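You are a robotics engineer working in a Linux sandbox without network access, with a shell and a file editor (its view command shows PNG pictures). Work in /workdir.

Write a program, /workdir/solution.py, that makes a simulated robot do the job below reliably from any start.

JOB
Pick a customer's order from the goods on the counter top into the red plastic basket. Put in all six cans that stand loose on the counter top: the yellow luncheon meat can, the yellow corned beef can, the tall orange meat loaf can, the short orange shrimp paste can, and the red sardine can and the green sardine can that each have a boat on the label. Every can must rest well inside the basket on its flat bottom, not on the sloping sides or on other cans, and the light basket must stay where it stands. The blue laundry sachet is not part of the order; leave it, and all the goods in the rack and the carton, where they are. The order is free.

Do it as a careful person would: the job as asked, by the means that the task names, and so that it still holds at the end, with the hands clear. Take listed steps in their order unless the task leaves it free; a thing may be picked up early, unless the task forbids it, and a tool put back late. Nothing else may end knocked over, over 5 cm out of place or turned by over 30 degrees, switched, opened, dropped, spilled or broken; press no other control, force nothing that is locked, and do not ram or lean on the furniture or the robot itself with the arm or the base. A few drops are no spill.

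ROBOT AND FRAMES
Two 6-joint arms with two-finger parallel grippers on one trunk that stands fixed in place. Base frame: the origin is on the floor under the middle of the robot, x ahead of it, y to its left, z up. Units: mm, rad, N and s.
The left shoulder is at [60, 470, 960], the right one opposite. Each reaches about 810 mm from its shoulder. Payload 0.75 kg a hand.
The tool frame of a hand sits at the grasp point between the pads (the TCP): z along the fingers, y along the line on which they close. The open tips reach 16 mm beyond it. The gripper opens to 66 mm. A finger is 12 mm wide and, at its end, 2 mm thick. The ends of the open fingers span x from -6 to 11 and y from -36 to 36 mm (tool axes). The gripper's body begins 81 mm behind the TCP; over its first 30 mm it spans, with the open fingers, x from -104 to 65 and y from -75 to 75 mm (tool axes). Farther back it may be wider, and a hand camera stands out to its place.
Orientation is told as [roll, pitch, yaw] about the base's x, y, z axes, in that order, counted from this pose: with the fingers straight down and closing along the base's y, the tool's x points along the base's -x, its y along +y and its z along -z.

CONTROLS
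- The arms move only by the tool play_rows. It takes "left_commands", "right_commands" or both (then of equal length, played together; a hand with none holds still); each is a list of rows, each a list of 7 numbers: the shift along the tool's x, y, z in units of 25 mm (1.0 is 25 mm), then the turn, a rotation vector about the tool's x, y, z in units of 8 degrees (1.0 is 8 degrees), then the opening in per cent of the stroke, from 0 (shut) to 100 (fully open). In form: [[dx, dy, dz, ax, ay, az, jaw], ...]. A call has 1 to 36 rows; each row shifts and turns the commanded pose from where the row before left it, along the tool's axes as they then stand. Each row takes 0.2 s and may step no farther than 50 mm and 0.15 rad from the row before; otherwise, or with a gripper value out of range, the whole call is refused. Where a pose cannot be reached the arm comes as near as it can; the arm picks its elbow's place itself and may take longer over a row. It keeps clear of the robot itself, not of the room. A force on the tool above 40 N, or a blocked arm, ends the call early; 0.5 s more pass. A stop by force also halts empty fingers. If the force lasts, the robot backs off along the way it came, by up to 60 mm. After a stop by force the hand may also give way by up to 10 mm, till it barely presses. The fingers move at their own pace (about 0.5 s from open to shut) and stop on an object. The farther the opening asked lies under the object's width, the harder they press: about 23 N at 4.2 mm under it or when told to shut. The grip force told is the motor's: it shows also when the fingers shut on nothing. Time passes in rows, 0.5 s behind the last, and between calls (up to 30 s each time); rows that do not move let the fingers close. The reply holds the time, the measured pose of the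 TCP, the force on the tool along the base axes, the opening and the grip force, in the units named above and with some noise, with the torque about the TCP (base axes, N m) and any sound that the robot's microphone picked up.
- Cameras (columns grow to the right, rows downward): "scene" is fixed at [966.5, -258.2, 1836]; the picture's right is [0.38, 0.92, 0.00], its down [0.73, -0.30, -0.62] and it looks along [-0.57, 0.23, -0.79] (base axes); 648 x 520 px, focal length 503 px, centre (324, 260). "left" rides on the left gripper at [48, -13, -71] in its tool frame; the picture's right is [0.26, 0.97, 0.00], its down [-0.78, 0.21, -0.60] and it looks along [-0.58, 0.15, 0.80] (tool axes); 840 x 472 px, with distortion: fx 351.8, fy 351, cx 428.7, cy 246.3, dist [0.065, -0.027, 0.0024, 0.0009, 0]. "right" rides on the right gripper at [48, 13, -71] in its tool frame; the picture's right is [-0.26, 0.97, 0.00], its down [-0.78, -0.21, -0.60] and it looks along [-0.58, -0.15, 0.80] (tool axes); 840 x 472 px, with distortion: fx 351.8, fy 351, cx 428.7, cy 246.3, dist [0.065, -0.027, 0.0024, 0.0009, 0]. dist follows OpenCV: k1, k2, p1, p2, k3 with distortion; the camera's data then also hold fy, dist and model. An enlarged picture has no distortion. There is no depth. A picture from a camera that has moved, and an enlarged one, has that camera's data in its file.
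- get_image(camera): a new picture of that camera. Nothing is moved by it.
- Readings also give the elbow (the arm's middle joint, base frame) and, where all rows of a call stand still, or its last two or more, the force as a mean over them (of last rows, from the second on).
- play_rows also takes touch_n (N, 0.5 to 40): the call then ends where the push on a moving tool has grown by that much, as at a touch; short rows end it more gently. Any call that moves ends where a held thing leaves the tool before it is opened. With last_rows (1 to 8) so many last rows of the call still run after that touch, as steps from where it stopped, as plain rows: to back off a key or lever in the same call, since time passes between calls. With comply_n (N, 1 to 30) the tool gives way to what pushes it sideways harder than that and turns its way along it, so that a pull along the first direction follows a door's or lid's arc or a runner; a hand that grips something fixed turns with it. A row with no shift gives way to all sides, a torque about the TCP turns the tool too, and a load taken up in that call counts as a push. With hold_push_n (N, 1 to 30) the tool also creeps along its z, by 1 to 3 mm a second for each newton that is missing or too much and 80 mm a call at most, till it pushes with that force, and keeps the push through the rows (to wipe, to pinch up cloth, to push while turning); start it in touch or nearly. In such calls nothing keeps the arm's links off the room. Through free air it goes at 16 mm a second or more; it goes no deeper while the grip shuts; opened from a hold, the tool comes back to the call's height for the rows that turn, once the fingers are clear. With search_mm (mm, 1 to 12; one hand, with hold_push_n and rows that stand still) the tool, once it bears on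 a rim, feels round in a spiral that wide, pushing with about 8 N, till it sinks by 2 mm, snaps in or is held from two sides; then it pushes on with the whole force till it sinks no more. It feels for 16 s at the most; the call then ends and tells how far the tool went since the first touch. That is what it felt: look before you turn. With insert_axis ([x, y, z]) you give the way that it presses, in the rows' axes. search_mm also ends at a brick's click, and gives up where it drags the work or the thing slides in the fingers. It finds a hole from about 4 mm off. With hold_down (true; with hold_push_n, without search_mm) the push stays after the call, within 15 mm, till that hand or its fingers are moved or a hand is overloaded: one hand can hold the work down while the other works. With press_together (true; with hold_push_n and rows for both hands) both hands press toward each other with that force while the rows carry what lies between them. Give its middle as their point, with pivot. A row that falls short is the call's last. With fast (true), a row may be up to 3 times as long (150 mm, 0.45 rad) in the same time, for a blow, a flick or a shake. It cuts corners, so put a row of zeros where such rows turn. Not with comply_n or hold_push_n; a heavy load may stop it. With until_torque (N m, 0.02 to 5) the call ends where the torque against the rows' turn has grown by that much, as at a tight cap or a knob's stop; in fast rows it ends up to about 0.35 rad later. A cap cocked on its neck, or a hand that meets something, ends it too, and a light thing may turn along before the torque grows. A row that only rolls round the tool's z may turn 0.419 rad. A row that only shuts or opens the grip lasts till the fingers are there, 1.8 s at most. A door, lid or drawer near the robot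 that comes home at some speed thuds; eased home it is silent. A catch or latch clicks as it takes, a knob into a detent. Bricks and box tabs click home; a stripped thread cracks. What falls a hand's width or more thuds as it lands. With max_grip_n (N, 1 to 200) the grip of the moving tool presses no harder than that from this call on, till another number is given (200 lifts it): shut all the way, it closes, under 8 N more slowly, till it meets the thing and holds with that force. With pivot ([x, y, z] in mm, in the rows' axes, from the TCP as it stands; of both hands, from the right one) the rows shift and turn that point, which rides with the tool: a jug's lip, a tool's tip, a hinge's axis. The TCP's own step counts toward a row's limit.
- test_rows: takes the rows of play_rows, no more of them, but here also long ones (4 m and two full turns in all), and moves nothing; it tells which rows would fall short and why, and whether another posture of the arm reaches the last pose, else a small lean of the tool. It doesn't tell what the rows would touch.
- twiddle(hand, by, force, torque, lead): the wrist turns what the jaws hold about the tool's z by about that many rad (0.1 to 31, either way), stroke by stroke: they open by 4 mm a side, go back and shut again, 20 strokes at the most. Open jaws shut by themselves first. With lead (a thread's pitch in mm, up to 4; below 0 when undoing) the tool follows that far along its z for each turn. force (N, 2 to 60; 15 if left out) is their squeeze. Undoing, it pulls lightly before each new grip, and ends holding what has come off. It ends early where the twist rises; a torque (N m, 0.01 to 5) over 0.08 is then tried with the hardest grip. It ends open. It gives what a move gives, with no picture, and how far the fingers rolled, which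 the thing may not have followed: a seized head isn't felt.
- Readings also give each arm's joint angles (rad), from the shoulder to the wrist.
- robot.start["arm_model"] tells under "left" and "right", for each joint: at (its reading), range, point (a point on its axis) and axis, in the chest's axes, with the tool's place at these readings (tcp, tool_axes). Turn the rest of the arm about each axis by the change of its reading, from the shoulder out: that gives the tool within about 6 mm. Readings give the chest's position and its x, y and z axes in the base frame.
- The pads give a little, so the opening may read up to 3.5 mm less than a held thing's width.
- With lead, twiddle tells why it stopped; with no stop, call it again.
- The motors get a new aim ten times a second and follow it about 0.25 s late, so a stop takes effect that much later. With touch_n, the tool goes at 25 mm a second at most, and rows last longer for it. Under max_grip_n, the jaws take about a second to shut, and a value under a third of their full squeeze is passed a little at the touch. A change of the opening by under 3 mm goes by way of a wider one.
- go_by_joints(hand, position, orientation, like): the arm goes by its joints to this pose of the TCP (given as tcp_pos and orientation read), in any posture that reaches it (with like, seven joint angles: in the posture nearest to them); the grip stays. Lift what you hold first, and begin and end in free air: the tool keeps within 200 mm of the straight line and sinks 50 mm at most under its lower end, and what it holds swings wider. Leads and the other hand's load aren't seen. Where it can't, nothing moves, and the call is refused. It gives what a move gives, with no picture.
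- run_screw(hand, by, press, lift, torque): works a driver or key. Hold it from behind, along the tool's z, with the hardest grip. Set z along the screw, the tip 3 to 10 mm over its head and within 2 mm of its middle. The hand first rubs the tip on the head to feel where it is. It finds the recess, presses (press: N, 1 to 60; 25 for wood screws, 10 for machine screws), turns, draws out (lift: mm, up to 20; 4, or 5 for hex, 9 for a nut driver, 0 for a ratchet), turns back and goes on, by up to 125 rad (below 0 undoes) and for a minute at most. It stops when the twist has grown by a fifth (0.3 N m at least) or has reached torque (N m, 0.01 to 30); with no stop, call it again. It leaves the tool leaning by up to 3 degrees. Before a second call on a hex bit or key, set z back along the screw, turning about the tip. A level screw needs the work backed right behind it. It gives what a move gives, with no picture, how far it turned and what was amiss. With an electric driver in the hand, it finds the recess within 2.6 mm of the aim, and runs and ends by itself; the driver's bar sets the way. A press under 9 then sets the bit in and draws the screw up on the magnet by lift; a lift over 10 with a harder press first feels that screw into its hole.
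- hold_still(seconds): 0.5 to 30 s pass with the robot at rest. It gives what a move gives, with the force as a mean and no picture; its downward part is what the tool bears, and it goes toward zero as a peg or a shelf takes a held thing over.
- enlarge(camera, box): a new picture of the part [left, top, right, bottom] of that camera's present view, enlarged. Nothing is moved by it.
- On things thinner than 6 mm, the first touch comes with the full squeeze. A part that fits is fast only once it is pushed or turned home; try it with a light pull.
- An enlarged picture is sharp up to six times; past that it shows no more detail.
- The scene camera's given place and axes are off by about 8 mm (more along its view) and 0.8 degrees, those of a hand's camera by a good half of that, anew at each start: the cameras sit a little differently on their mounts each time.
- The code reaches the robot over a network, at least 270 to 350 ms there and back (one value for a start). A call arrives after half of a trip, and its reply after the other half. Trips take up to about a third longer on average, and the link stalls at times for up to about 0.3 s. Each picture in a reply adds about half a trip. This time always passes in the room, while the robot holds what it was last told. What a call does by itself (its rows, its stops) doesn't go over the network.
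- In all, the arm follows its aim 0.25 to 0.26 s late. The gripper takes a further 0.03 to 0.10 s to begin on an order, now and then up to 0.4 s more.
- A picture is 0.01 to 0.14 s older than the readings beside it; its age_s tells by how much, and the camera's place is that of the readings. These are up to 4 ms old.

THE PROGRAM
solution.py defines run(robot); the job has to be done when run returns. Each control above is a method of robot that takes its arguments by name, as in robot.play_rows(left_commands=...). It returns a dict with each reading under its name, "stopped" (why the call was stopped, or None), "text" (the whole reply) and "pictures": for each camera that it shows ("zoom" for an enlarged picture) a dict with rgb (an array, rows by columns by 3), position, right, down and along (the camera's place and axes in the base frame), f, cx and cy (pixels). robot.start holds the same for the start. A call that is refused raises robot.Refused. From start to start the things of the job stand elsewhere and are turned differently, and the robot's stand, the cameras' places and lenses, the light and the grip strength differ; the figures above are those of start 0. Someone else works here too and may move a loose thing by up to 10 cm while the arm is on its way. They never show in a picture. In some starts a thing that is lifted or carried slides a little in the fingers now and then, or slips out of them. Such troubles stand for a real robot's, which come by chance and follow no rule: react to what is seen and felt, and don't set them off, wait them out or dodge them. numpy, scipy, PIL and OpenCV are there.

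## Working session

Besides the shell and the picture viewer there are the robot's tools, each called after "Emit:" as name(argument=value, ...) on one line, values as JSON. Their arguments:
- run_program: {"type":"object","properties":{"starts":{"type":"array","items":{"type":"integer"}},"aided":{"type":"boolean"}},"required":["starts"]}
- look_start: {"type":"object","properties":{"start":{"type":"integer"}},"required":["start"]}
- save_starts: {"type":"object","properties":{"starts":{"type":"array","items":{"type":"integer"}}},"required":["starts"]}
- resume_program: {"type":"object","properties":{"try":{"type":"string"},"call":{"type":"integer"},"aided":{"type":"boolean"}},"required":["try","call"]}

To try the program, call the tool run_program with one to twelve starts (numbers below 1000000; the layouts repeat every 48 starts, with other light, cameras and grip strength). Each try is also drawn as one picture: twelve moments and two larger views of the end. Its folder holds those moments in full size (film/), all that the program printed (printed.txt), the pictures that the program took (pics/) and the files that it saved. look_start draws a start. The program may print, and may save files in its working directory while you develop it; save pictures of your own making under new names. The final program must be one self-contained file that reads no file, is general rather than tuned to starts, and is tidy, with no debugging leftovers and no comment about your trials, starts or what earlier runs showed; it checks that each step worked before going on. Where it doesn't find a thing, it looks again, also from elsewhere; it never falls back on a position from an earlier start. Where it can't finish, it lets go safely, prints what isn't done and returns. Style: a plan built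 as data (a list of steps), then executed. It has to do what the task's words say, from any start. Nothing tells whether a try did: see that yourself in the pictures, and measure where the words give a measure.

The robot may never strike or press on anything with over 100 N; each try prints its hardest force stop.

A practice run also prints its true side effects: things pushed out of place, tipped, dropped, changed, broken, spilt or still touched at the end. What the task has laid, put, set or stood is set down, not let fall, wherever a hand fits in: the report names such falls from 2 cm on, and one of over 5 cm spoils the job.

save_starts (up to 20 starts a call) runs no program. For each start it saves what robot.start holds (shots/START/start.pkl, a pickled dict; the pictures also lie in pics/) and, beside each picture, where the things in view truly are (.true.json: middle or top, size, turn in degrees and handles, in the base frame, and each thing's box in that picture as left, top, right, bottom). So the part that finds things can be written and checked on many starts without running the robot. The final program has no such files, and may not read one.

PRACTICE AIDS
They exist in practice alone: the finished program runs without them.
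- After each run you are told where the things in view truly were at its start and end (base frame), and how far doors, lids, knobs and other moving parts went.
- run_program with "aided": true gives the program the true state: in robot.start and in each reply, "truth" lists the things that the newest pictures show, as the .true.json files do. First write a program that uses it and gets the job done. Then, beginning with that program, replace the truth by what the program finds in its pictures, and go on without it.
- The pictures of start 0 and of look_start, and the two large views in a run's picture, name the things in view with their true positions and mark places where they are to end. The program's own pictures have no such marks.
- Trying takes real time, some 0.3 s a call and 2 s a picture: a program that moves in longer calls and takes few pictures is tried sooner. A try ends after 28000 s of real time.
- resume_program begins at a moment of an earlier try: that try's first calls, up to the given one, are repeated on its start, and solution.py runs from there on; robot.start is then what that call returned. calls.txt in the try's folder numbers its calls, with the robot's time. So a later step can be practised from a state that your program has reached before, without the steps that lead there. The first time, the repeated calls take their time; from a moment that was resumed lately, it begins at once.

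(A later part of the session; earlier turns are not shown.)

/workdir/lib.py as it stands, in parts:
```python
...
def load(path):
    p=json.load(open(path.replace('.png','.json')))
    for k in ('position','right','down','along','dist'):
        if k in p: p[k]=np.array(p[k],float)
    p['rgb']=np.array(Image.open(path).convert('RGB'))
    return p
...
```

```bash
cd /workdir && cat src/p2_plan.py src/p3a_view.py src/p3b_eyes.py
```

```text
# ---------------------------------------------------------------- planning

TILTS = np.radians([10, 20, 28, 35, 41, 47, 53])
YAWS = np.radians(np.arange(-120, 121, 10))
GRIP_DEPTH = 10.0       # of the TCP under the lid
RELEASE = 60.0          # opening for letting go in the basket
HOVER_Z = HANDLE_Z + 20 # of a carried can's foot
SLOT_CELL = 3.0
RELAY_COST = 0.25
HOPELESS = 50.0


def risk(gap):
    return np.exp(np.minimum(-gap / 4.0, 8)).astype(np.float32)


def reach_cost(hand, xy, z, height):
    """Cost (..., tilt, yaw) of gripping at z and of holding the can high over that place."""
    xy, tilt, yaw = xy[..., None, None, :], TILTS[:, None], YAWS[None, :]
    low = stretch(hand, at_height(xy, z), yaw, tilt)
    arm, lean = height - GRIP_DEPTH, np.radians(10)
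    high = stretch(hand, at_height(xy - heading(yaw) * arm * np.sin(lean), HOVER_Z + arm), yaw, tilt + lean)
    askew = wrap(yaw - bearing(hand, xy))
    return (0.3 * risk((REACH - low) * 0.5) + 0.15 * risk((REACH - high) * 0.5)
            + 0.01 * askew ** 2 + 0.05 * (tilt - 0.5) ** 2).astype(np.float32)


def gap_cost(xy, z, opening, posts, radius, top):
    """Cost (..., tilt, yaw) of a hand's nearness to posts."""
    gaps = [[hand_gap(xy, z, yaw, tilt, opening, posts, radius, top) for yaw in YAWS] for tilt in TILTS]
    return 0.5 * risk(np.moveaxis(np.array(gaps), (0, 1), (-2, -1)))


def counter_cost(scene, xy, height):
    """Cost (..., hand, tilt, yaw) of an open hand at a can on the counter, other cans apart."""
    z = COUNTER_Z + height - GRIP_DEPTH
    cost = gap_cost(xy, z, STROKE, oval(scene.basket, RIM_AXES, 72), RIM_R, HANDLE_Z)
    if scene.carton is not None:
        cost = cost + gap_cost(xy, z, STROKE, carton_posts(scene.carton), 2.0, CARTON_Z)
    return np.stack([cost + reach_cost(hand, xy, z, height) for hand in HANDS], -3)


def neighbour_cost(xy, height, other):
    z = COUNTER_Z + height - GRIP_DEPTH
    return gap_cost(xy, z, STROKE, other.xy[None], CAN_R, other.top)[..., None, :, :]


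@lru_cache(None)
def packing_cost(height, other_height):
    """Cost (dx, dy, tilt, yaw) of standing a can beside another one in the basket."""
    cells = np.arange(-50, 51) * SLOT_CELL
    offset = np.stack(np.meshgrid(cells, cells, indexing="ij"), -1)
    cost = gap_cost(offset, height - GRIP_DEPTH, RELEASE, np.zeros((1, 2)), CAN_R, other_height)
    return cost + risk(length(offset) - 2 * CAN_R)[..., None, None]


@lru_cache(4)
def basket_cost(x, y, yaw):
    """The grid of places in a basket, and the cost (place, hand, tilt, yaw) for either height."""
    basket, cells = np.array([x, y, yaw]), np.arange(-32, 33)
    grid = np.stack(np.meshgrid(cells, cells, indexing="ij"), -1)
    wall = depth_inside(basket, FLOOR_AXES, basket[:2] + grid * SLOT_CELL) - CAN_R
    inside = wall > 6
    index = np.where(inside, np.cumsum(inside).reshape(inside.shape) - 1, -1)
    xy, costs = basket[:2] + grid[inside] * SLOT_CELL, {}
    for height in (TALL, SHORT):
        z = FLOOR_Z + height - GRIP_DEPTH
        cost = gap_cost(xy, z, RELEASE, oval(basket, RIM_AXES, 72), RIM_R, HANDLE_Z - 3)
        cost += 1.5 * risk(wall[inside])[:, None, None]
        costs[height] = np.stack([cost + reach_cost(hand, xy, z, height) for hand in HANDS], 1)
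    return grid[inside], index, costs


class Planner:
    """Finds the order, hands, grips and places that keep the widest gaps all round."""

    def __init__(self, scene, rng):
        self.scene, self.rng, self.cans = scene, rng, scene.loose
        self.cells, self.index, costs = basket_cost(*scene.basket)
        self.short = np.array([can.height == SHORT for can in self.cans], int)
        self.pair = np.array([[packing_cost(a, b) for b in (TALL, SHORT)] for a in (TALL, SHORT)])
        self.slot = np.array([costs[TALL], costs[SHORT]])
        for can in scene.packed:
            cell = np.rint((can.xy - scene.basket[:2]) / SLOT_CELL).astype(int)
            dx, dy = np.clip(self.cells - cell + 50, 0, 100).T
            self.slot += self.pair[:, int(can.height == SHORT), dx, dy][:, :, None]
        # pick[can, cans still there as bits] is the cost (hand, tilt, yaw) of taking that can.
        count = len(self.cans)
        self.pick = np.zeros((count, 2 ** count, 2, len(TILTS), len(YAWS)), np.float32)
        for i, can in enumerate(self.cans):
            self.pick[i] = counter_cost(scene, can.xy, can.height)
            for j, other in enumerate(self.cans):
                if j != i:
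                    self.pick[i, np.arange(2 ** count) >> j & 1 == 1] += neighbour_cost(can.xy, can.height, other)
        self.direct = self.pick.min(-1)
        self.fetch = np.minimum(self.direct, RELAY_COST + self.direct.min((-2, -1), keepdims=True))

    def steps(self, order, slots):
        """For a batch of plans, yields each step's can, the cans left and the placing cost."""
        left = np.full(len(order), 2 ** len(self.cans) - 1)
        for k in range(len(self.cans)):
            can, beside = order[:, k], 0
            for j in range(k):
                dx, dy = np.clip(self.cells[slots[:, k]] - self.cells[slots[:, j]] + 50, 0, 100).T
                beside = beside + self.pair[self.short[can], self.short[order[:, j]], dx, dy][:, None]
            yield can, left, self.slot[self.short[can], slots[:, k]] + beside
            left = left - 2 ** can

    def cost(self, order, slots):
        return sum((self.fetch[can, left] + place.min(-1)).min((1, 2))
                   for can, left, place in self.steps(order, slots))

    def vary(self, order, slots, spread):
        rng, rows, count = self.rng, np.arange(len(order)), len(self.cans)
        order, slots = order.copy(), slots.copy()
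        a, b = rng.integers(count, size=(2, len(order)))
        for genes in (order, slots):
            swap = rows[rng.random(len(rows)) < 0.2]
            genes[swap, a[swap]], genes[swap, b[swap]] = genes[swap, b[swap]], genes[swap, a[swap]]
        jump = rng.normal(size=(*slots.shape, 2)) * (rng.random((*slots.shape, 1)) < 0.4)
        cell = np.rint(self.cells[slots] + jump * spread * rng.random((len(rows), 1, 1))).astype(int)
        moved = self.index[tuple(np.moveaxis(np.clip(cell + 32, 0, 64), -1, 0))]
        return order, np.where(moved < 0, slots, moved)

    def search(self, tribes=300):
        """Anneals many plans side by side; the worse half gives way to the better now and then."""
        rng, count = self.rng, len(self.cans)
        order = np.argsort(rng.random((tribes, count)), 1)
        slots = rng.integers(len(self.cells), size=(tribes, count))
        cost, rounds = self.cost(order, slots), 120 * count
        for turn in range(rounds):
            heat = 1 - turn / rounds
            new_order, new_slots = self.vary(order, slots, 1.5 + 14 * heat ** 2)
            new_cost = self.cost(new_order, new_slots)
            take = new_cost < cost * np.exp(0.1 * heat * rng.exponential(size=tribes))
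            order[take], slots[take], cost[take] = new_order[take], new_slots[take], new_cost[take]
            if turn % (rounds // 8) == rounds // 8 - 1:
                best = np.argsort(cost)[np.arange(tribes) % (tribes // 2)]
                order, slots, cost = order[best], slots[best], cost[best]
        best = cost.argmin()
        self.best_cost = cost[best]
        return order[best:best + 1], slots[best:best + 1]

    def relay(self, can, pick, place, others):
        """Two moves: onto a free spot of the counter, and from there into the basket."""
        spots = free_spots(self.scene, others)
        cost = counter_cost(self.scene, spots, can.height)
        for other in others:
            cost = cost + neighbour_cost(spots, can.height, other)
        first = (cost.min(-1) + pick.min(-1)).reshape(len(spots), -1)
        second = (cost.min(-1) + place.min(-1)).reshape(len(spots), -1)
        spot = (first.min(1) + second.min(1) + 1e-4 * length(spots - can.xy)).argmin()
        hand, tilt = divmod(first[spot].argmin(), len(TILTS))
        move = Move(can, HANDS[hand], TILTS[tilt], YAWS[pick[hand, tilt].argmin()],
                    spots[spot], YAWS[cost[spot, hand, tilt].argmin()], False)
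        self.relay_cost = first[spot].min(), second[spot].min()
        return move, cost[spot]

    def plan(self):
        order, slots = self.search()
        moves = []
        for k, (i, left, place) in enumerate(self.steps(order, slots)):
            i, left, place = i[0], left[0], place[0]
            can, pick = self.cans[i], self.pick[i, left]
            if (self.fetch[i, left] + place.min(-1)).min() < (self.direct[i, left] + place.min(-1)).min():
                others = [other for j, other in enumerate(self.cans) if j != i and left >> j & 1]
                move, pick = self.relay(can, pick, place, others)
                moves.append(move)
                can = replace(can, xy=move.goal)
            hand, tilt = divmod((pick.min(-1) + place.min(-1)).argmin(), len(TILTS))
            goal = self.scene.basket[:2] + self.cells[slots[0, k]] * SLOT_CELL
            moves.append(Move(can, HANDS[hand], TILTS[tilt], YAWS[pick[hand, tilt].argmin()],
                              goal, YAWS[place[hand, tilt].argmin()], True))
            moves[-1].costs = pick[hand, tilt].min(), place[hand, tilt].min()
        return moves


def free_spots(scene, others):
    """Bare places on the counter: amid the things that stand on it, and clear of them all."""
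    feet = [oval(scene.basket, FLOOR_AXES, 24)] + [oval(np.r_[can.xy, 0], CAN_R, 8) for can in scene.cans]
    hull = cv2.convexHull(np.vstack(feet).astype(np.float32))
    spots = np.mgrid[200:760:12, -560:700:12].reshape(2, -1).T.astype(float)
    spots = spots[[cv2.pointPolygonTest(hull, tuple(spot), True) > CAN_R for spot in spots]]
    free = depth_inside(scene.basket, RIM_AXES, spots) < -CAN_R - 20
    for other in others:
        free &= length(spots - other.xy) > 2 * CAN_R + 20
    if scene.carton is not None:
        free &= carton_gap(scene.carton, spots) > CAN_R + 25
    if scene.sachet is not None:
        free &= length(spots - scene.sachet) > CAN_R + 75
    return spots[free]


# ---------------------------------------------------------------- pictures

BLURS = np.array([0.6, 1.2, 2.4, 4.8, 9.6])

# Hue and its tolerance in degrees, least and greatest saturation, least brightness.
COLOURS = {"yellow": (50, 9, 0.52, 2, 0.22), "orange": (25, 9, 0.55, 2, 0.2), "red": (-3, 15, 0.52, 2, 0.1),
           "green": (150, 45, 0.3, 2, 0.04), "card": (28, 10, 0.4, 0.66, 0.1), "blue": (215, 20, 0.6, 2, 0.1)}


def step(x):
    return np.clip(x + 0.5, 0, 1)


class View:
    """A picture with its camera, and maps of its edges and colours."""

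    def __init__(self, picture):
        self.position = np.array(picture["position"], float)
        self.axes = Rotation.from_matrix([picture[k] for k in ("right", "down", "along")]).as_matrix()
        f, cx, cy = (picture[k] for k in ("f", "cx", "cy"))
        self.lens = np.array([[f, 0, cx], [0, picture.get("fy", f), cy], [0, 0, 1]])
        rgb = np.asarray(picture["rgb"], np.float32) / 255
        if "dist" in picture:
            maps = cv2.initUndistortRectifyMap(self.lens, np.array(picture["dist"], float), None, self.lens,
                                               rgb.shape[1::-1], cv2.CV_32FC1)
            rgb = cv2.remap(rgb, *maps, cv2.INTER_LINEAR, borderMode=cv2.BORDER_REPLICATE)
        self.rgb, self.maps = cv2.GaussianBlur(rgb, (0, 0), 0.7), {}
        lab = cv2.cvtColor(self.rgb, cv2.COLOR_RGB2Lab) * np.float32([1, 1.5, 1.5])
        doubled = ((cv2.Sobel(lab, -1, 1, 0) + 1j * cv2.Sobel(lab, -1, 0, 1)) ** 2).sum(-1)
        strength = np.sqrt(abs(doubled)) + 1e-6
        doubled /= strength * (cv2.GaussianBlur(strength, (0, 0), 3) * 2 + 14)
        self.maps["edge", 0] = np.dstack([doubled.real, doubled.imag]).astype(np.float32)
        hue, saturation, value = cv2.split(cv2.cvtColor(self.rgb, cv2.COLOR_RGB2HSV))
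        for name, (middle, width, low, high, bright) in COLOURS.items():
            self.maps[name, 0] = (step((1 - abs((hue - middle + 180) % 360 - 180) / width) * 2)
                                  * step((saturation - low) / 0.12) * step((high - saturation) / 0.12)
                                  * step(value / bright - 1))
        self.maps["dark", 0] = step((0.3 - value) / 0.3)

    def pixels(self, points):
        """Picture places as complex numbers, column + row j."""
        seen = (points - self.position) @ (self.lens @ self.axes).T
        return (seen[..., 0] + 1j * seen[..., 1]) / np.maximum(seen[..., 2], 1e-3)

    def sample(self, name, pixels, blur):
        if (name, blur) not in self.maps:
            self.maps[name, blur] = cv2.GaussianBlur(self.maps[name, 0], (0, 0), blur)
        flat = pixels.reshape(-1, pixels.shape[-1]).astype(np.complex64)
        values = cv2.remap(self.maps[name, blur], flat.real, flat.imag, cv2.INTER_LINEAR)
        return values.reshape(pixels.shape + values.shape[2:])

    def colour(self, name, points, blur):
        """The share of the points that show a colour."""
        return self.sample(name, self.pixels(points), blur).mean(-1)

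    def edge(self, curve, blur):
        """How well a curve follows an edge: about 1 on a clear one, about 0 on bare or busy ground."""
        pixels = self.pixels(curve)
        edges = self.sample("edge", (pixels[..., 1:] + pixels[..., :-1]) / 2, blur)
        along = np.exp(2j * np.angle(np.diff(pixels)))
        return -(edges[..., 0] * along.real + edges[..., 1] * along.imag).mean(-1) * np.hypot(1, blur / 1.2)


def fit(score, guess, spread, pixels_per_mm, rng, rounds=14, count=400):
    """Climbs to the best score from about a guess; returns the figures found and their score.

    The pictures are blurred at first to match the doubt in the first figures, which are places.
    """
    mean, spread = np.array(guess, float), np.array(spread, float)
    cover, best, best_score = np.diag(spread ** 2), mean, -np.inf
    for _ in range(rounds):
        doubt = pixels_per_mm * np.sqrt(np.diag(cover)[:2].mean())
        blur = BLURS[abs(np.log(BLURS / (0.3 * doubt))).argmin()]
        tries = np.vstack([best, rng.multivariate_normal(mean, cover, count)])
        order = np.argsort(0.01 * (((tries - guess) / spread) ** 2).sum(-1) - score(tries, blur))
        elite, best = tries[order[:count // 12]], tries[order[0]]
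        mean, cover = elite.mean(0), 0.2 * cover + 0.8 * np.cov(elite.T)
    return best, float(score(best[None], BLURS[0])[0])


def best_fit(repeats, *problem, **options):
    return max((fit(*problem, **options) for _ in range(repeats)), key=lambda found: found[1])


def line(a, b, count):
    share = np.linspace(0, 1, count)[:, None]
    return np.asarray(a)[..., None, :] * (1 - share) + np.asarray(b)[..., None, :] * share


class CanShape:
    """Curves on cans with these lid centres and axes, as a camera sees them."""

    def __init__(self, view, lid, axis):
        toward = view.position - lid
        toward = toward - (toward * axis).sum(-1, keepdims=True) * axis
        self.lid, self.axis, self.front = lid, np.broadcast_to(axis, lid.shape), toward / length(toward)[..., None]
        self.side = np.cross(self.axis, self.front)
        self.half = np.arccos(np.minimum(CAN_R / length(toward), 0.95))[..., None]

    def points(self, angle, depth, radius=CAN_R - 0.4):
        angle, depth = np.broadcast_arrays(angle, depth)
        return (self.lid[..., None, :] - depth[..., None] * self.axis[..., None, :]
                + radius * (np.cos(angle)[..., None] * self.front[..., None, :]
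                            + np.sin(angle)[..., None] * self.side[..., None, :]))

    def near_arc(self, depth):
        return self.points(self.half * np.linspace(-1, 1, 13), depth)

    def far_arc(self):
        return self.points(np.pi + (np.pi - self.half) * np.linspace(-1, 1, 19), 0.5)

    def flank(self, sign, height, radius=CAN_R - 0.8):
        return self.points(sign * self.half, np.linspace(4, height - 4, 11), radius)

    def label(self, height):
        across, down = np.mgrid[-0.85:0.85:7j, 0.15:0.9:5j].reshape(2, -1)
        return self.points(self.half * across, height * down)


def can_edges(view, shape, height, blur):
    return (1.3 * view.edge(shape.far_arc(), blur) + view.edge(shape.near_arc(3.5), blur)
            + 0.7 * view.edge(shape.near_arc(height - 0.5), blur)
            + sum(view.edge(shape.flank(sign, height), blur) for sign in (-1, 1))) / 5


def finger_score(view, shift, blur):
    """How well the open fingers' outline fits a view in the tool frame, if the camera sits off by a shift."""
    total = 0
    for side in (-1, 1):
        far, near, outer = np.array([[-1.7, 33, 16], [7.8, 33, 16], [7.8, 36, 16]]) * (1, side, 1)
        for curve, inward in ((line(far, near, 7), (0, 0, -2)),
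                              (line(far, far + (-10.4, 2.8 * side, -30), 15), (2, 0, 0)),
                              (line(outer, outer + (6.6, 11.3 * side, -30), 15), (-1.4, -1.4 * side, 0))):
            curve = curve - shift[:, None]
            total += (view.edge(curve, blur) + view.colour("dark", curve + inward, blur)
                      - view.colour("dark", curve - inward, blur)) / 6
    return total


class Eyes:
    """Finds things in the pictures of the scene camera and the hand cameras."""

    def __init__(self, robot, arms, rng):
        self.robot, self.rng = robot, rng
        self.drift = {hand: np.zeros(2) for hand in HANDS}      # from surveyed places to an arm's readings
        self.mounts = {}
        for hand, arm in arms.items():
            view = View(robot.start["pictures"][hand])
            tcp, turn = (robot.start[f"{hand}_{name}"] for name in ("tcp_pos", "orientation"))
            axes = Rotation.from_euler("xyz", turn).as_matrix() @ tool_axes(0, 0)
            view.position, view.axes = (view.position - tcp) @ axes, view.axes @ axes
            shift, _ = best_fit(3, partial(finger_score, view), np.zeros(3), (6, 6, 6), 3.5, rng)
            self.mounts[hand] = view.position + shift, view.axes

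    def hand_view(self, arm):
        view = View(self.robot.get_image(camera=arm.hand)["pictures"][arm.hand])
        position, axes = self.mounts[arm.hand]
        view.position, view.axes = arm.tcp + arm.axes @ position, axes @ arm.axes.T
        return view
```

```bash
cd /workdir && cat src/p4_arm.py src/p5_job.py aid.py vis.py
```

```text
# ---------------------------------------------------------------- moving

class Trouble(Exception):
    """A step did not go as planned."""


def rotation(vector):
    return Rotation.from_rotvec(vector).as_matrix()


def hinges(hand, tcp, axes):
    """The angles of shoulder and elbow in a pose, the elbow's place and the axis of both."""
    wrist = tcp - HAND * axes[:, 2] - SHOULDER[hand]
    out = np.r_[wrist[:2] / length(wrist[:2]), 0]
    bend = np.arccos(min(length(wrist) / ARM, 1))
    pitch = np.arctan2(length(wrist[:2]), wrist[2]) - bend
    elbow = SHOULDER[hand] + ARM / 2 * (out * np.sin(pitch) + UP * np.cos(pitch))
    return np.array([pitch, 2 * bend]), elbow, np.cross(UP, out)


class Arm:
    """Steers a point that rides with the tool: the TCP, or the foot of a held can.

    A pose is [x, y, z, yaw, tilt, tilt before leaning out for reach].
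    """

    def __init__(self, robot, hand):
        self.robot, self.hand, self.reading = robot, hand, robot.start
        self.twist = np.eye(3)          # from the tool's axes as read to the true ones
        self.point = np.zeros(3)
        self.opening = STROKE
        self.start_afresh()

    def read(self, name):
        return np.array(self.reading[f"{self.hand}_{name}"], float)

    @property
    def tcp(self):
        return self.read("tcp_pos")

    @property
    def axes(self):
        return Rotation.from_euler("xyz", self.read("orientation")).as_matrix() @ tool_axes(0, 0) @ self.twist

    @property
    def place(self):
        """Where the steered point is, by the readings."""
        return self.tcp + self.axes @ self.point

    @property
    def aim(self):
        """Where the steered point is meant to be."""
        return self.pose[:3] + tool_axes(*self.pose[3:5]) @ self.point

    def start_afresh(self):
        """Sets the command to the pose that is read, so that later rows start from a known one."""
        self.command = self.tcp, self.axes @ self.twist.T
        _, pitch, yaw = Rotation.from_matrix(self.axes @ tool_axes(0, 0)).as_euler("xyz")
        self.pose = np.r_[self.tcp, yaw, -pitch, -pitch]
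        self.angles, self.lag = hinges(self.hand, *self.command)[0], np.zeros(2)
        with suppress(self.robot.Refused):
            self.reading = self.robot.go_by_joints(
                hand=self.hand, position=self.tcp.tolist(), orientation=self.read("orientation").tolist(),
                like=self.read("joint angles").tolist())

    def leaning_out(self, place, yaw, tilt):
        """The pose that has the point at a place, leaning out no more than the reach needs."""
        tilts = tilt + np.radians(np.arange(0, 25, 0.25))
        x, y, z = self.point
        flat = np.stack([z * np.sin(tilts) - x * np.cos(tilts), np.full_like(tilts, y)], -1)
        tcps = place - at_height(turned(flat, yaw), -x * np.sin(tilts) - z * np.cos(tilts))
        spans = np.maximum(stretch(self.hand, tcps, yaw, tilts, strict=False), REACH)
        best = spans.argmin()
        wrist = tcps[best] - HAND * tool_axes(yaw, tilts[best])[:, 2] - SHOULDER[self.hand]
        return np.r_[tcps[best] - wrist * max(1 - (REACH + 4) / spans[best], 0), yaw, tilts[best], tilt]

    def path(self, place, yaw, tilt, speed):
        """Poses along an arc round the shoulder, one for each row."""
        shoulder = SHOULDER[self.hand][:2]
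        start, end = (np.r_[length(p[:2] - shoulder), bearing(self.hand, p), p[2], a, b]
                      for p, a, b in ((self.aim, *self.pose[[3, 5]]), (place, yaw, tilt)))
        way = end - start
        far = length(np.r_[way[0], way[1] * max(start[0], end[0]), way[2]])
        share = np.linspace(0, 1, int(max(far / (0.2 * speed), length(way[3:]) / 0.09)) + 2)[1:]
        share -= 0.5 * np.sin(2 * np.pi * share) / (2 * np.pi)
        return [self.leaning_out(np.r_[shoulder + r * heading(a), z], b, c)
                for r, a, z, b, c in start + share[:, None] * way]

    def leading(self, pose):
        """The command for a pose. Shoulder and elbow trail theirs, by more when they lift."""
        tcp, axes = pose[:3], tool_axes(*pose[3:5]) @ self.twist.T
        angles, elbow, axis = hinges(self.hand, tcp, axes)
        reach = length(tcp[:2] - SHOULDER[self.hand][:2]) / 1000
        least = np.array([0.003, 0.0]) + self.holds() * reach * np.array([0.012, 0.006])
        most = least + (0.007 + 0.06 * reach, 0.014)
        self.angles, self.lag = angles, np.clip(self.lag - 10 * (angles - self.angles), least, most)
        for centre, lag in ((elbow, self.lag[1]), (SHOULDER[self.hand], self.lag[0])):
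            lift = rotation(-lag * axis)
            tcp, axes = centre + lift @ (tcp - centre), lift @ axes
        return tcp, axes

    def rows_to(self, pose):
        (tcp, axes), self.command, self.pose = self.command, self.leading(pose), pose
        shift, turn = self.command[0] - tcp, Rotation.from_matrix(axes.T @ self.command[1]).as_rotvec()
        parts = int(max(length(shift) / 48, length(turn) / 0.145)) + 1
        return [np.r_[(axes @ rotation(turn * k / parts)).T @ shift / parts / 25, turn / parts / np.radians(8),
                      100 * self.opening / STROKE].tolist() for k in range(parts)]

    def play(self, poses):
        """Plays the poses as rows; returns why the arm stopped early, or None."""
        rows = [row for pose in poses for row in self.rows_to(pose)]
        for first in range(0, len(rows), 36):
            self.reading = self.robot.play_rows(**{f"{self.hand}_commands": rows[first:first + 36]})
            stopped = self.reading["stopped"] or next((key for key in self.reading if "out of reach" in key), None)
            if stopped:
                self.start_afresh()
                return stopped
        return None

    def go(self, place, yaw=None, tilt=None, speed=150):
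        yaw, tilt = self.pose[3] if yaw is None else yaw, self.pose[5] if tilt is None else tilt
        return self.play(self.path(np.asarray(place, float), yaw, tilt, speed))

    def grip(self, opening):
        self.opening = opening
        self.play([self.pose] * 2)

    def holds(self):
        return self.opening == 0 and 2 * CAN_R - 8 < self.read("grip_width") < 2 * CAN_R + 4


# ---------------------------------------------------------------- the job

CRUISE_Z = 1120.0       # of the TCP of an empty hand
LOOK_Z = 1165.0


class Picker:
    def __init__(self, robot):
        self.rng = np.random.default_rng(0)
        self.arms = {hand: Arm(robot, hand) for hand in HANDS}
        self.eyes = Eyes(robot, self.arms, self.rng)

    def travel(self, arm, place, yaw=None, tilt=None, speed=150):
        """A move through free air. Friction alone can stop one, so it is taken up again."""
        holding = arm.holds()
        yaw, tilt = arm.pose[3] if yaw is None else yaw, arm.pose[5] if tilt is None else tilt
        for _ in range(3):
            stopped = arm.go(place, yaw, tilt, speed)
            if holding and not arm.holds():
                raise Trouble("the can slipped out of the fingers")
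            if not stopped:
                return
            speed = min(speed, 60)
        raise Trouble(f"the {arm.hand} arm was stopped: {stopped}")

    def reach(self, arm, place, speed=45):
        """A short move near things, aimed off by what the arm missed last time."""
        self.travel(arm, place + np.clip(arm.aim - arm.place, -5, 5), speed=speed)

    def rise(self, arm, z):
        """Straight up, till the readings show that height."""
        for _ in range(3):
            if arm.place[2] < z - 6:
                self.travel(arm, arm.aim + UP * (z - arm.place[2]), speed=90)

    def park(self, arm):
        """Up and aside, over the robot's own base and out of the scene camera's way."""
        self.rise(arm, CRUISE_Z - 25)
        yaw = -1.45 if arm.hand == "left" else 1.45
        self.travel(arm, np.r_[SHOULDER[arm.hand][:2] + 215 * heading(yaw), CRUISE_Z], yaw, 0.1, speed=220)

    def overlook(self, arm, xy):
        """Holds the hand's camera high, with a place in the clear part of its picture."""
        yaw, far = bearing(arm.hand, xy), length(xy - SHOULDER[arm.hand][:2])
        out = np.clip(far - 70, 215, 490)
        tilt = np.clip(np.arctan2(far - out + 60, LOOK_Z - RIM_Z + 60) - 0.38, 0.1, 0.7)
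        arm.opening = STROKE
        self.travel(arm, np.r_[SHOULDER[arm.hand][:2] + out * heading(yaw), LOOK_Z], yaw, tilt, speed=220)

    def take(self, arm, move):
        """Finds the can with the hand camera, grips it and lifts it."""
        can, yaw, tilt = move.can, move.pick_yaw, move.tilt
        lid = np.r_[can.xy + self.eyes.drift[arm.hand], can.top]
        view = min(tilt, 0.6, max(length(can.xy - SHOULDER[arm.hand][:2]) - 220, 50) / 250)
        arm.opening = STROKE
        self.travel(arm, np.r_[lid[:2] - heading(yaw) * (20 + 100 * view), CRUISE_Z - 20], yaw, view, speed=220)
        lid = self.eyes.lid(arm, can, lid, 20)
        self.travel(arm, lid + UP * 55, yaw, tilt, speed=100)
        for height, slack in ((30, (5, 2.5, 8)), (-GRIP_DEPTH, (6, 4, 4))):
            for _ in range(3):
                self.reach(arm, lid + UP * height)
                lid = self.eyes.lid(arm, can, lid, 10)
                miss = lid + UP * height - arm.place
                if (abs(np.r_[turned(miss[:2], -yaw), miss[2]]) < slack).all():
                    break
            else:
                raise Trouble(f"the fingers could not be set round the {can.kind} can")
        arm.grip(0)
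        if not arm.holds():
            raise Trouble(f"the fingers missed the {can.kind} can")
        arm.point = arm.axes.T @ (lid - UP * can.height - arm.tcp) * (1, 0, 1)
        self.rise(arm, HOVER_Z)
        self.eyes.load(arm, can)

    def stand(self, arm, move):
        """Carries the held can to its goal and stands it there."""
        can, ground = move.can, FLOOR_Z if move.into_basket else COUNTER_Z
        goal = move.goal + self.eyes.drift[arm.hand]
        self.travel(arm, np.r_[goal, HOVER_Z], move.goal_yaw, speed=110)
        self.eyes.load(arm, can)
        for z in (HANDLE_Z + 5, HANDLE_Z - 25, ground + 15):
            self.reach(arm, np.r_[goal, z])
            self.eyes.note(arm, can, 'z%.0f' % z, False)
            if arm.place[2] > z + 12:
                raise Trouble(f"the {can.kind} can landed on something")
        self.eyes.load(arm, can)
        self.reach(arm, np.r_[goal, ground - 6], speed=25)
        self.eyes.note(arm, can, 'down')
        if arm.place[2] > ground + 10:
            raise Trouble(f"the {can.kind} can landed on something")
        arm.grip(RELEASE if move.into_basket else STROKE)
        arm.point = np.zeros(3)
        self.eyes.note(arm, can, 'open')
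        self.rise(arm, HANDLE_Z + 50)
        self.eyes.note(arm, can, 'left')

    def work(self):
        for arm in self.arms.values():
            self.park(arm)
        scene = self.eyes.survey()
        for arm in self.arms.values():
            self.overlook(arm, scene.basket[:2])
            self.eyes.calibrate(arm, scene)
            self.park(arm)
        for _ in range(12):
            scene = self.eyes.survey()
            if not scene.loose:
                return
            plan = Planner(scene, self.rng).plan()
            for move in plan[:1 if plan[0].into_basket else 2]:
                arm = self.arms[move.hand]
                try:
                    self.eyes.begin(move, scene)
                    self.take(arm, move)
                    self.stand(arm, move)
                except Trouble as trouble:
                    print('TROUBLE', trouble)
                    self.eyes.note(arm, move.can, 'trouble')
                    arm.grip(STROKE)
                    arm.point = np.zeros(3)
                    self.park(arm)
                    break
                self.park(arm)


def run(robot):
    Picker(robot).work()
import sys, pickle, numpy as np, dev
sys.path.insert(0,'/workdir')
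import main as M
np.set_printoptions(suppress=True,precision=1,linewidth=200)
class Spy:
    def __init__(s,robot):
        s.robot=robot; s.start=robot.start; s.Refused=robot.Refused; s.n=0; s.log=[]; s.things={}; s.absorb(robot.start); s.tag=''; s.t=0
    def absorb(s,r):
        T=r.get('truth',[]); b=[t for t in T if t['name']=='plastic basket']
        if b: s.things['basket']=b[0]
        c=dev.carton_of(T)
        if c is not None: s.things['carton']=c
        for t in T:
            if t['name'].endswith(' can') and 'fish' not in t['name']:
                n=t['name']
                if n.startswith('boat'):
                    if 'red' not in s.things and t['centre'][1]>s.things['basket']['centre'][1]: n='red'
                    elif 'green' not in s.things and t['centre'][1]<s.things['basket']['centre'][1]: n='green'
                    else:
                        two=[u for u in T if u['name']==t['name']]
                        d=lambda u,k: np.linalg.norm(np.array(u['centre'])-s.things[k]['centre']) if k in s.things else 1e4
                        n=min(('red','green'),key=lambda k:d(t,k))
                        if len(two)==2:
                            o=[u for u in two if u is not t][0]
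                            if d(o,n)<d(t,n): n='green' if n=='red' else 'red'
                s.things[n]=t
    def __getattr__(s,name):
        def f(**k):
            r=getattr(s.robot,name)(**k); s.n+=1; s.absorb(r); s.t=r.get('time',s.t)
            e={a:b for a,b in r.items() if a not in('pictures','text','truth')}
            s.log.append(dict(n=s.n,call=name,args=k,reply=e,things=dict(s.things),tag=s.tag,pics={c:{a:b for a,b in p.items() if a!='rgb'} for c,p in r.get('pictures',{}).items()}))
            if r.get('stopped') or any('out of reach' in k for k in r): log('   STOP',s.n,r.get('stopped'),[(k,r[k]) for k in r if 'out of reach' in k])
            snd=[l for l in r['text'].split('\n') if 'sound' in l or 'heard' in l]
            if snd: log('   SOUND',s.n,snd)
            return r
        return f
    def save(s): pickle.dump(s.log,open('log.pkl','wb'))
def cans(spy): return {n:t for n,t in spy.things.items() if n not in('basket','carton')}
Base=M.Eyes
class Eyes(Base):
    def __init__(s,robot,arms,rng): Base.__init__(s,robot,arms,rng); s.r=robot
    def basket(s):
        b=s.r.things['basket']; return np.array([*b['centre'][:2],np.radians(b['yaw'])])
    def survey(s):
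        s.r.tag='survey'; v=M.View(s.r.get_image(camera='scene')['pictures']['scene']); b=s.basket(); out=[]
        u=v.pixels(np.vstack([M.at_height(M.oval(b,(160,125),24),z) for z in (920,1020)]))
        s.r.tag='zoom'; s.r.enlarge(camera='scene',box=[max(int(u.real.min()),0),max(int(u.imag.min()),0),min(int(u.real.max()),648),min(int(u.imag.max()),520)])
        for n,t in cans(s.r).items():
            xy=np.array(t['centre'][:2]); c=M.Can(dev.KIND.get(n,n),xy,bool(M.depth_inside(b,M.FLOOR_AXES,xy)>0)); c.name=n
            if t['tilt']>20: log('TIPPED',t)
            if t['tilt']>20 and not c.packed: continue
            if 'carton' in s.r.things and M.carton_gap(s.r.things['carton'],xy)<15: continue
            out.append(c)
        return M.Scene(b,out,s.r.things.get('carton'))
    def calibrate(s,arm,scene):
        s.r.tag='calibrate'; v=s.hand_view(arm); p=arm.tcp
        def sc(q,b):
            R=M.Rotation.from_rotvec(np.radians(q[:,3:])).inv()
            return sum(M.can_edges(v,M.CanShape(v,p+R.apply(np.r_[c.xy,c.top]-p-q[:,:3]),R.apply(M.UP)),c.height,b) for c in scene.cans)
        q,score=M.best_fit(4,sc,np.zeros(6),[4,4,4,3,3,3],6,s.rng,rounds=22)
        log('CALIB',arm.hand,q,score)
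        if score>0.8: arm.twist=M.rotation(np.radians(q[3:])@arm.axes)
    def begin(s,move,scene):
        s.name=getattr(move.can,'name',None) or s.name; s.move=move
        log('MOVE',s.r.n,'t',s.r.t,s.name,move.hand,move.can.xy,'tilt %.0f'%np.degrees(move.tilt),'->',move.goal,move.into_basket,np.round(getattr(move,'costs',0),2).tolist())
    def lid(s,arm,can,guess,radius):
        s.r.tag='lid%d %s'%(radius,s.name); s.r.get_image(camera=arm.hand); t=s.r.things[s.name]
        lid=np.r_[t['centre'][:2],t['centre'][2]+can.height/2]
        log('   lid',s.r.n,np.r_[M.turned((lid-arm.place)[:2],-arm.pose[3]),(lid-arm.place)[2]],'err',arm.place-arm.aim)
        if np.linalg.norm(lid-guess)>radius+5: raise M.Trouble('moved by %s'%(lid-guess))
        return lid
    def load(s,arm,can):
        s.note(arm,can,'load'); t=s.r.things[s.name]; d=np.array(t['centre'])-M.UP*can.height/2-arm.place
        if abs(d[2])>5: arm.point=arm.point+arm.axes.T@[0,0,d[2]]
    def note(s,arm,can,tag,pic=True):
        if not pic: return log('  ',tag,s.r.n,'err',arm.place-arm.aim,'F',arm.read('contact_force'))
        s.r.tag=tag+' '+s.name; s.r.get_image(camera=arm.hand); t=s.r.things[s.name]
        foot=np.array(t['centre'])-M.UP*can.height/2
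        log('  ',tag,s.r.n,'err',arm.place-arm.aim,'true-read',foot-arm.place,'true-goal',foot[:2]-s.move.goal,'footz %.0f'%t['foot_top_z'][0],'tilt',t['tilt'],'lean %.0f'%np.degrees(arm.pose[4]-arm.pose[5]),'w',arm.read('grip_width'),'F',arm.read('contact_force'),'basket',s.r.things['basket']['centre'][:2])
def log(*a): print(*a,file=open('notes.txt','a'))
def run(robot):
    M.Eyes=Eyes; M.print=log; spy=Spy(robot)
    try: M.run(spy)
    finally: spy.save()
import sys,glob,pickle,json,numpy as np,cv2
sys.path.insert(0,'/workdir')
import main as M, lib, dev
from PIL import Image
from scipy.spatial.transform import Rotation as Rot
np.set_printoptions(suppress=True,precision=1,linewidth=200)
rng=np.random.default_rng(0)
def canvas(v,k=1): return cv2.resize((255*np.clip(v.rgb,0,1)**0.75).astype(np.uint8),None,fx=k,fy=k,interpolation=cv2.INTER_CUBIC)
def draw(im,v,pts,col,k=1):
    p=v.pixels(np.asarray(pts,float)).ravel(); uv=np.clip(np.c_[p.real,p.imag],-5000,5000); lib.draw(im,uv,col,k,False)
def drawcan(im,v,lid,axis,h,col,k=1):
    s=M.CanShape(v,np.array(lid,float),np.array(axis,float))
    for c in(s.far_arc(),s.near_arc(3.5),s.near_arc(h-.5),s.flank(1,h),s.flank(-1,h)): draw(im,v,c,col,k)
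def sheet(ims,cols,out='/workdir/v/a.png',scale=1):
    h=max(i.shape[0] for i in ims); w=max(i.shape[1] for i in ims); rows=-(-len(ims)//cols); S=np.zeros((h*rows,w*cols,3),np.uint8)
    for n,i in enumerate(ims): S[n//cols*h:n//cols*h+i.shape[0],n%cols*w:n%cols*w+i.shape[1]]=i
    Image.fromarray(cv2.resize(S,None,fx=scale,fy=scale,interpolation=cv2.INTER_AREA)).save(out)
def shots(run):
    """log entries with their picture files"""
    L=pickle.load(open(f'/workdir/{run}/log.pkl','rb')); F=[f for f in sorted(glob.glob(f'/workdir/{run}/pics/*.png'),key=lambda f:int(f.split('/')[-1].split('_')[0])) if '/000_' not in f]
    last={}
    for e in L:
        last={**last,**e['reply']}; e['reply']=last
    E=[e for e in L if e['pics']]
    assert len(E)==len(F),(len(E),len(F))
    for e,f in zip(E,F): e['file']=f
    return E
def tool(r,h): return np.array(r[h+'_tcp_pos']),Rot.from_euler('xyz',r[h+'_orientation']).as_matrix()@np.diag([-1.,1,-1])
```

```bash
cd /workdir && cat dev.py lib.py mont.py kin.py t2.py t/camerr.py; python3 -c "
import json
for t in json.load(open('shots/3/pics/000_scene.true.json'))[:40] if isinstance(json.load(open('shots/3/pics/000_scene.true.json')),list) else [json.load(open('shots/3/pics/000_scene.true.json'))]: print(t)
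" | cut -c1-400 | head -50; ls runs/012_start10 runs/012_start10/pics | head -120
```

```text
import json, numpy as np
KIND={'luncheon meat can':'yellow','corned beef can':'yellow','meat loaf can':'orange','shrimp paste can':'short'}
def carton_of(things):
    for t in things:
        if t['name']=='sardine carton': return np.array([*t['centre'][:2],0.])
        if t['name']=='sardine carton front flap': return np.array([t['centre'][0]+112,t['centre'][1],0.])
        if t['name']=='card drawer': return np.array([t['centre'][0]+257,t['centre'][1]-32,0.])
CARTON={0:(805,400),4:(805,400),5:(755,400),8:(755,400)}
def true_scene(M,s):
    allt=sum((json.load(open(f'/workdir/shots/{s}/pics/000_{c}.true.json'))['things'] for c in ('scene','left','right')),[])
    b=[t for t in allt if t['name']=='plastic basket'][0]
    cans={(t['name'],*t['centre'][:2]) for t in allt if t['name'].endswith(' can') and 'fish' not in t['name']}
    cs=[M.Can(KIND.get(n,'red' if y>b['centre'][1] else 'green'),np.array([x,y])) for n,x,y in sorted(cans)]
    car=carton_of(allt)
    if car is None and s in CARTON: car=np.array([*CARTON[s],0.])
    return M.Scene(np.array([*b['centre'][:2],np.radians(b['yaw'])]),cs,car)
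import numpy as np, json, cv2, pickle, glob
from PIL import Image
from scipy.spatial.transform import Rotation as Rot
R0=np.diag([-1.,1,-1])
def load(path):
    p=json.load(open(path.replace('.png','.json')))
    for k in ('position','right','down','along','dist'):
        if k in p: p[k]=np.array(p[k],float)
    p['rgb']=np.array(Image.open(path).convert('RGB'))
    return p
def camR(p):
    M=np.array([p['right'],p['down'],p['along']]); u,s,v=np.linalg.svd(M); return u@v
def project(p,X,R=None,t=None):
    R=camR(p) if R is None else R; t=p['position'] if t is None else t
    c=(np.asarray(X,float)-t)@R.T
    x=c[...,0]/c[...,2]; y=c[...,1]/c[...,2]
    if 'dist' in p:
        k1,k2,p1,p2,k3=p['dist']; r2=x*x+y*y; g=1+k1*r2+k2*r2*r2+k3*r2**3
        x,y=x*g+2*p1*x*y+p2*(r2+2*x*x), y*g+p1*(r2+2*y*y)+2*p2*x*y
    return np.stack([p['f']*x+p['cx'],p.get('fy',p['f'])*y+p['cy']],-1)
def ell(c,a,b,yaw,z,n=90):
    t=np.linspace(0,2*np.pi,n,endpoint=False); x=a*np.cos(t); y=b*np.sin(t)
    return np.stack([c[0]+x*np.cos(yaw)-y*np.sin(yaw),c[1]+x*np.sin(yaw)+y*np.cos(yaw),np.full(n,z)],-1)
def draw(img,uv,col,s=1,closed=True):
    cv2.polylines(img,[np.round(((uv+0.5)*s-0.5)*16).astype(np.int32)],closed,col,1,cv2.LINE_AA,4)
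def truth(s,cam='scene'): return json.load(open(f'/workdir/shots/{s}/pics/000_{cam}.true.json'))['things']
import sys, numpy as np
from PIL import Image
def mont(files, cols, out, scale=1.0):
    ims=[Image.open(f).convert('RGB') for f in files]
    ims=[i.resize((int(i.width*scale),int(i.height*scale)),Image.LANCZOS) for i in ims]
    w=max(i.width for i in ims);h=max(i.height for i in ims)
    rows=(len(ims)+cols-1)//cols
    M=Image.new('RGB',(w*cols,h*rows))
    for k,i in enumerate(ims): M.paste(i,((k%cols)*w,(k//cols)*h))
    M.save(out)
if __name__=='__main__':
    mont(sys.argv[4:],int(sys.argv[1]),sys.argv[3],float(sys.argv[2]))
import numpy as np
from scipy.spatial.transform import Rotation as Rot
SH={'left':np.array([60,470,960.]),'right':np.array([60,-470,960.])}
def Ry(a): return Rot.from_rotvec([0,a,0]).as_matrix()
def Rz(a): return Rot.from_rotvec([0,0,a]).as_matrix()
def fk(h,q):
    A=Rz(-q[0])@Ry(q[1]); e=SH[h]+A@[60,0,300]; B=A@Ry(q[2]); w=e+B@[0,0,300]
    T=B@Rz(-q[3])@Ry(q[4])@Rz(-q[5]); return w+200*T[:,2],T
def ik(h,p,T):
    w=p-200*T[:,2]-SH[h]; q0=-np.arctan2(w[1],w[0]); r=np.hypot(w[0],w[1]); d=np.hypot(r,w[2]); U=np.hypot(60,300); o=np.arctan2(60,300)
    c=np.clip((d*d-U*U-300**2)/(2*U*300),-1,1); e=np.arccos(c)
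    q1=np.arctan2(r,w[2])-np.arctan2(300*np.sin(e),U+300*np.cos(e))-o; q2=e+o
    M=(Rz(-q0)@Ry(q1+q2)).T@T
    a,b,c=Rot.from_matrix(M).as_euler('ZYZ')
    return np.array([q0,q1,q2,-a,b,-c])
def six(j): return np.delete(np.array(j),2)
def axes(o): return Rot.from_euler('xyz',o).as_matrix()@np.diag([-1.,1,-1])
from lib import *
from scipy.optimize import least_squares
def truecam(s):
    p=load(f'shots/{s}/pics/000_scene.png'); R=camR(p); T=[t for t in truth(s) if t['name'].endswith('can') and 'fish' not in t['name']]
    def res(q):
        Rq=R@Rot.from_rotvec(q[:3]).as_matrix().T; out=[]
        for t in T:
            P=np.vstack([ell(t['centre'],27,27,0,z,40) for z in t['foot_top_z']])
            uv=project(p,P,Rq,p['position']+q[3:6]); b=t['box']
            out+=list((uv.min(0)+uv.max(0))/2-[(b[0]+b[2])/2,(b[1]+b[3])/2])
        return np.r_[out,q[:3]/0.014*0.5,q[3:6]/8*0.5]
    r=least_squares(res,np.zeros(6)); q=r.x
    return R@Rot.from_rotvec(q[:3]).as_matrix().T,p['position']+q[3:6],q,r.fun
if __name__=='__main__':
    for s in range(0,36):
        R,t,q,f=truecam(s); print(s,np.degrees(q[:3]).round(2),q[3:].round(1),np.abs(f[:-6]).max().round(2))
    out=[]
    for s,f in ((5,'runs/004_start5/pics/001_zoom.png'),(0,'runs/003_start0/pics/012_zoom.png')):
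        R,t,q,_=truecam(s); p=load(f); b=[x for x in truth(s) if x['name']=='plastic basket'][0]
        k=1.5; im=cv2.resize(p['rgb'],None,fx=k,fy=k,interpolation=cv2.INTER_CUBIC); im=(255*(im/255.)**0.7).astype(np.uint8)
        y=np.radians(b['yaw'])
        draw(im,project(p,ell(b['centre'],137,102,y,1003),R,t),(0,255,0),k)
        draw(im,project(p,ell(b['centre'],115,80,y,923),R,t),(0,255,255),k)
        out.append(im)
    Image.fromarray(np.hstack(out)).save('v/a.png')
import sys; sys.path.insert(0,'/workdir')
from vis import *
def mount(s,h):
    S=pickle.load(open(f'/workdir/shots/{s}/start.pkl','rb')); v=M.View(S['pictures'][h]); p,T=tool(S,h); v.position=(v.position-p)@T; v.axes=v.axes@T
    return max((M.fit(lambda t,b:M.finger_score(v,t,b),[0,0,0],[6,6,6],3.5,rng) for _ in range(3)),key=lambda r:r[1])[0]
def truepose(e,mo):
    h=list(e['pics'])[0]; v=M.View(lib.load(e['file'])); p,T=tool(e['reply'],h); v.position=v.position+T@mo[h]
    cans=[]
    for n,t in e['things'].items():
        if n in('basket','carton') or t['tilt']>3: continue
        lid=np.r_[t['centre'][:2],t['centre'][2]+t['size'][2]/2]; u=v.pixels(lid-[0,0,20])
        if 20<u.real<820 and 0<u.imag<330 and M.length(lid-p)<330: cans.append((lid,t['size'][2]))
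    if len(cans)<2: return
    def world(q,lid):
        R=Rot.from_rotvec(np.radians(q[:,3:])).inv(); return p+R.apply(lid-p-q[:,:3]),R.apply(M.UP)
    def sc(q,b): return sum(M.can_edges(v,M.CanShape(v,*world(q,lid)),H,b) for lid,H in cans)/len(cans)
    q,s=max((M.fit(sc,np.zeros(6),[6,6,6,3,3,3],4,rng,rounds=22) for _ in range(3)),key=lambda r:r[1])
    im=canvas(v)
    for lid,H in cans: l,a=world(q[None],lid); drawcan(im,v,l[0],a[0],H,(0,255,0))
    return h,p,T,q,s,len(cans),im
if __name__=='__main__':
  ims=[]
  for run in sys.argv[1:]:
    s=int(run.split('start')[1]); mo={h:mount(s,h) for h in M.HANDS}; print(run,mo); out=[]
    for e in shots(run):
        if not e['tag'].startswith(('lid','left')) : continue
        r=truepose(e,mo)
        if r is None or r[4]<0.4: continue
        h,p,T,q,sc,n,im=r; o=np.degrees(e['reply'][h+'_orientation']); ims.append(im)
        out.append('%s %3d %-6s tcp %s tilt %2.0f yaw %3.0f n%d s%.2f  d %s rot %s tool %s'%(h[0],e['n'],e['tag'][:6],p.round(),-o[1],o[2],n,sc,q[:3],q[3:],q[3:]@T))
    print('\n'.join(sorted(out,key=lambda l:l[0])))
  sheet(ims[::max(1,len(ims)//6)][:6],3,scale=.7)
{'time_s': 0.0, 'things': [{'name': 'shrimp paste can', 'centre': [603.0, -293.0, 947.0], 'size': [54.0, 54.0, 54.0], 'yaw': -141.0, 'tilt': 0, 'foot_top_z': [920.0, 974.0], 'box': [409, 239, 438, 274]}, {'name': 'plastic basket', 'centre': [529.0, -63.0, 963.0], 'size': [274.0, 204.0, 86.0], 'yaw': -15.0, 'tilt': 0, 'foot_top_z': [920.0, 1006.0], 'box': [263, 165, 383, 260]}, {'name': 'luncheon m
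runs/012_start10:
calls.txt
film
film.png
log.pkl
notes.txt
pics
printed.txt
solution.py

runs/012_start10/pics:
000_left.json
000_left.png
000_right.json
000_right.png
000_scene.json
000_scene.png
006_scene.json
006_scene.png
007_zoom.json
007_zoom.png
009_left.json
009_left.png
013_right.json
013_right.png
016_scene.json
016_scene.png
017_zoom.json
017_zoom.png
020_right.json
020_right.png
023_right.json
023_right.png
026_right.json
026_right.png
031_right.json
031_right.png
036_scene.json
036_scene.png
037_zoom.json
037_zoom.png
040_left.json
040_left.png
043_left.json
043_left.png
046_left.json
046_left.png
049_left.json
049_left.png
052_left.json
052_left.png
057_left.json
057_left.png
059_left.json
059_left.png
061_left.json
061_left.png
064_left.json
064_left.png
068_scene.json
068_scene.png
069_zoom.json
069_zoom.png
072_right.json
072_right.png
075_right.json
075_right.png
077_right.json
077_right.png
081_right.json
081_right.png
083_right.json
083_right.png
088_right.json
088_right.png
090_right.json
090_right.png
093_right.json
093_right.png
096_right.json
096_right.png
100_scene.json
100_scene.png
101_zoom.json
101_zoom.png
103_left.json
103_left.png
107_left.json
107_left.png
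109_left.json
109_left.png
112_left.json
112_left.png
115_left.json
115_left.png
119_left.json
119_left.png
121_left.json
121_left.png
124_left.json
124_left.png
126_left.json
126_left.png
129_scene.json
129_scene.png
130_zoom.json
130_zoom.png
132_right.json
132_right.png
135_right.json
135_right.png
137_right.json
137_right.png
141_right.json
141_right.png
143_right.json
143_right.png
148_right.json
148_right.png
150_right.json
```

```bash
cd /workdir && python3 mont.py 4 0.75 v/a.png $(for i in 0 1 2 3 4 5 6 7 8 9 10 11; do echo shots/$i/pics/000_scene.png; done) && echo ok
```

```text
ok
```

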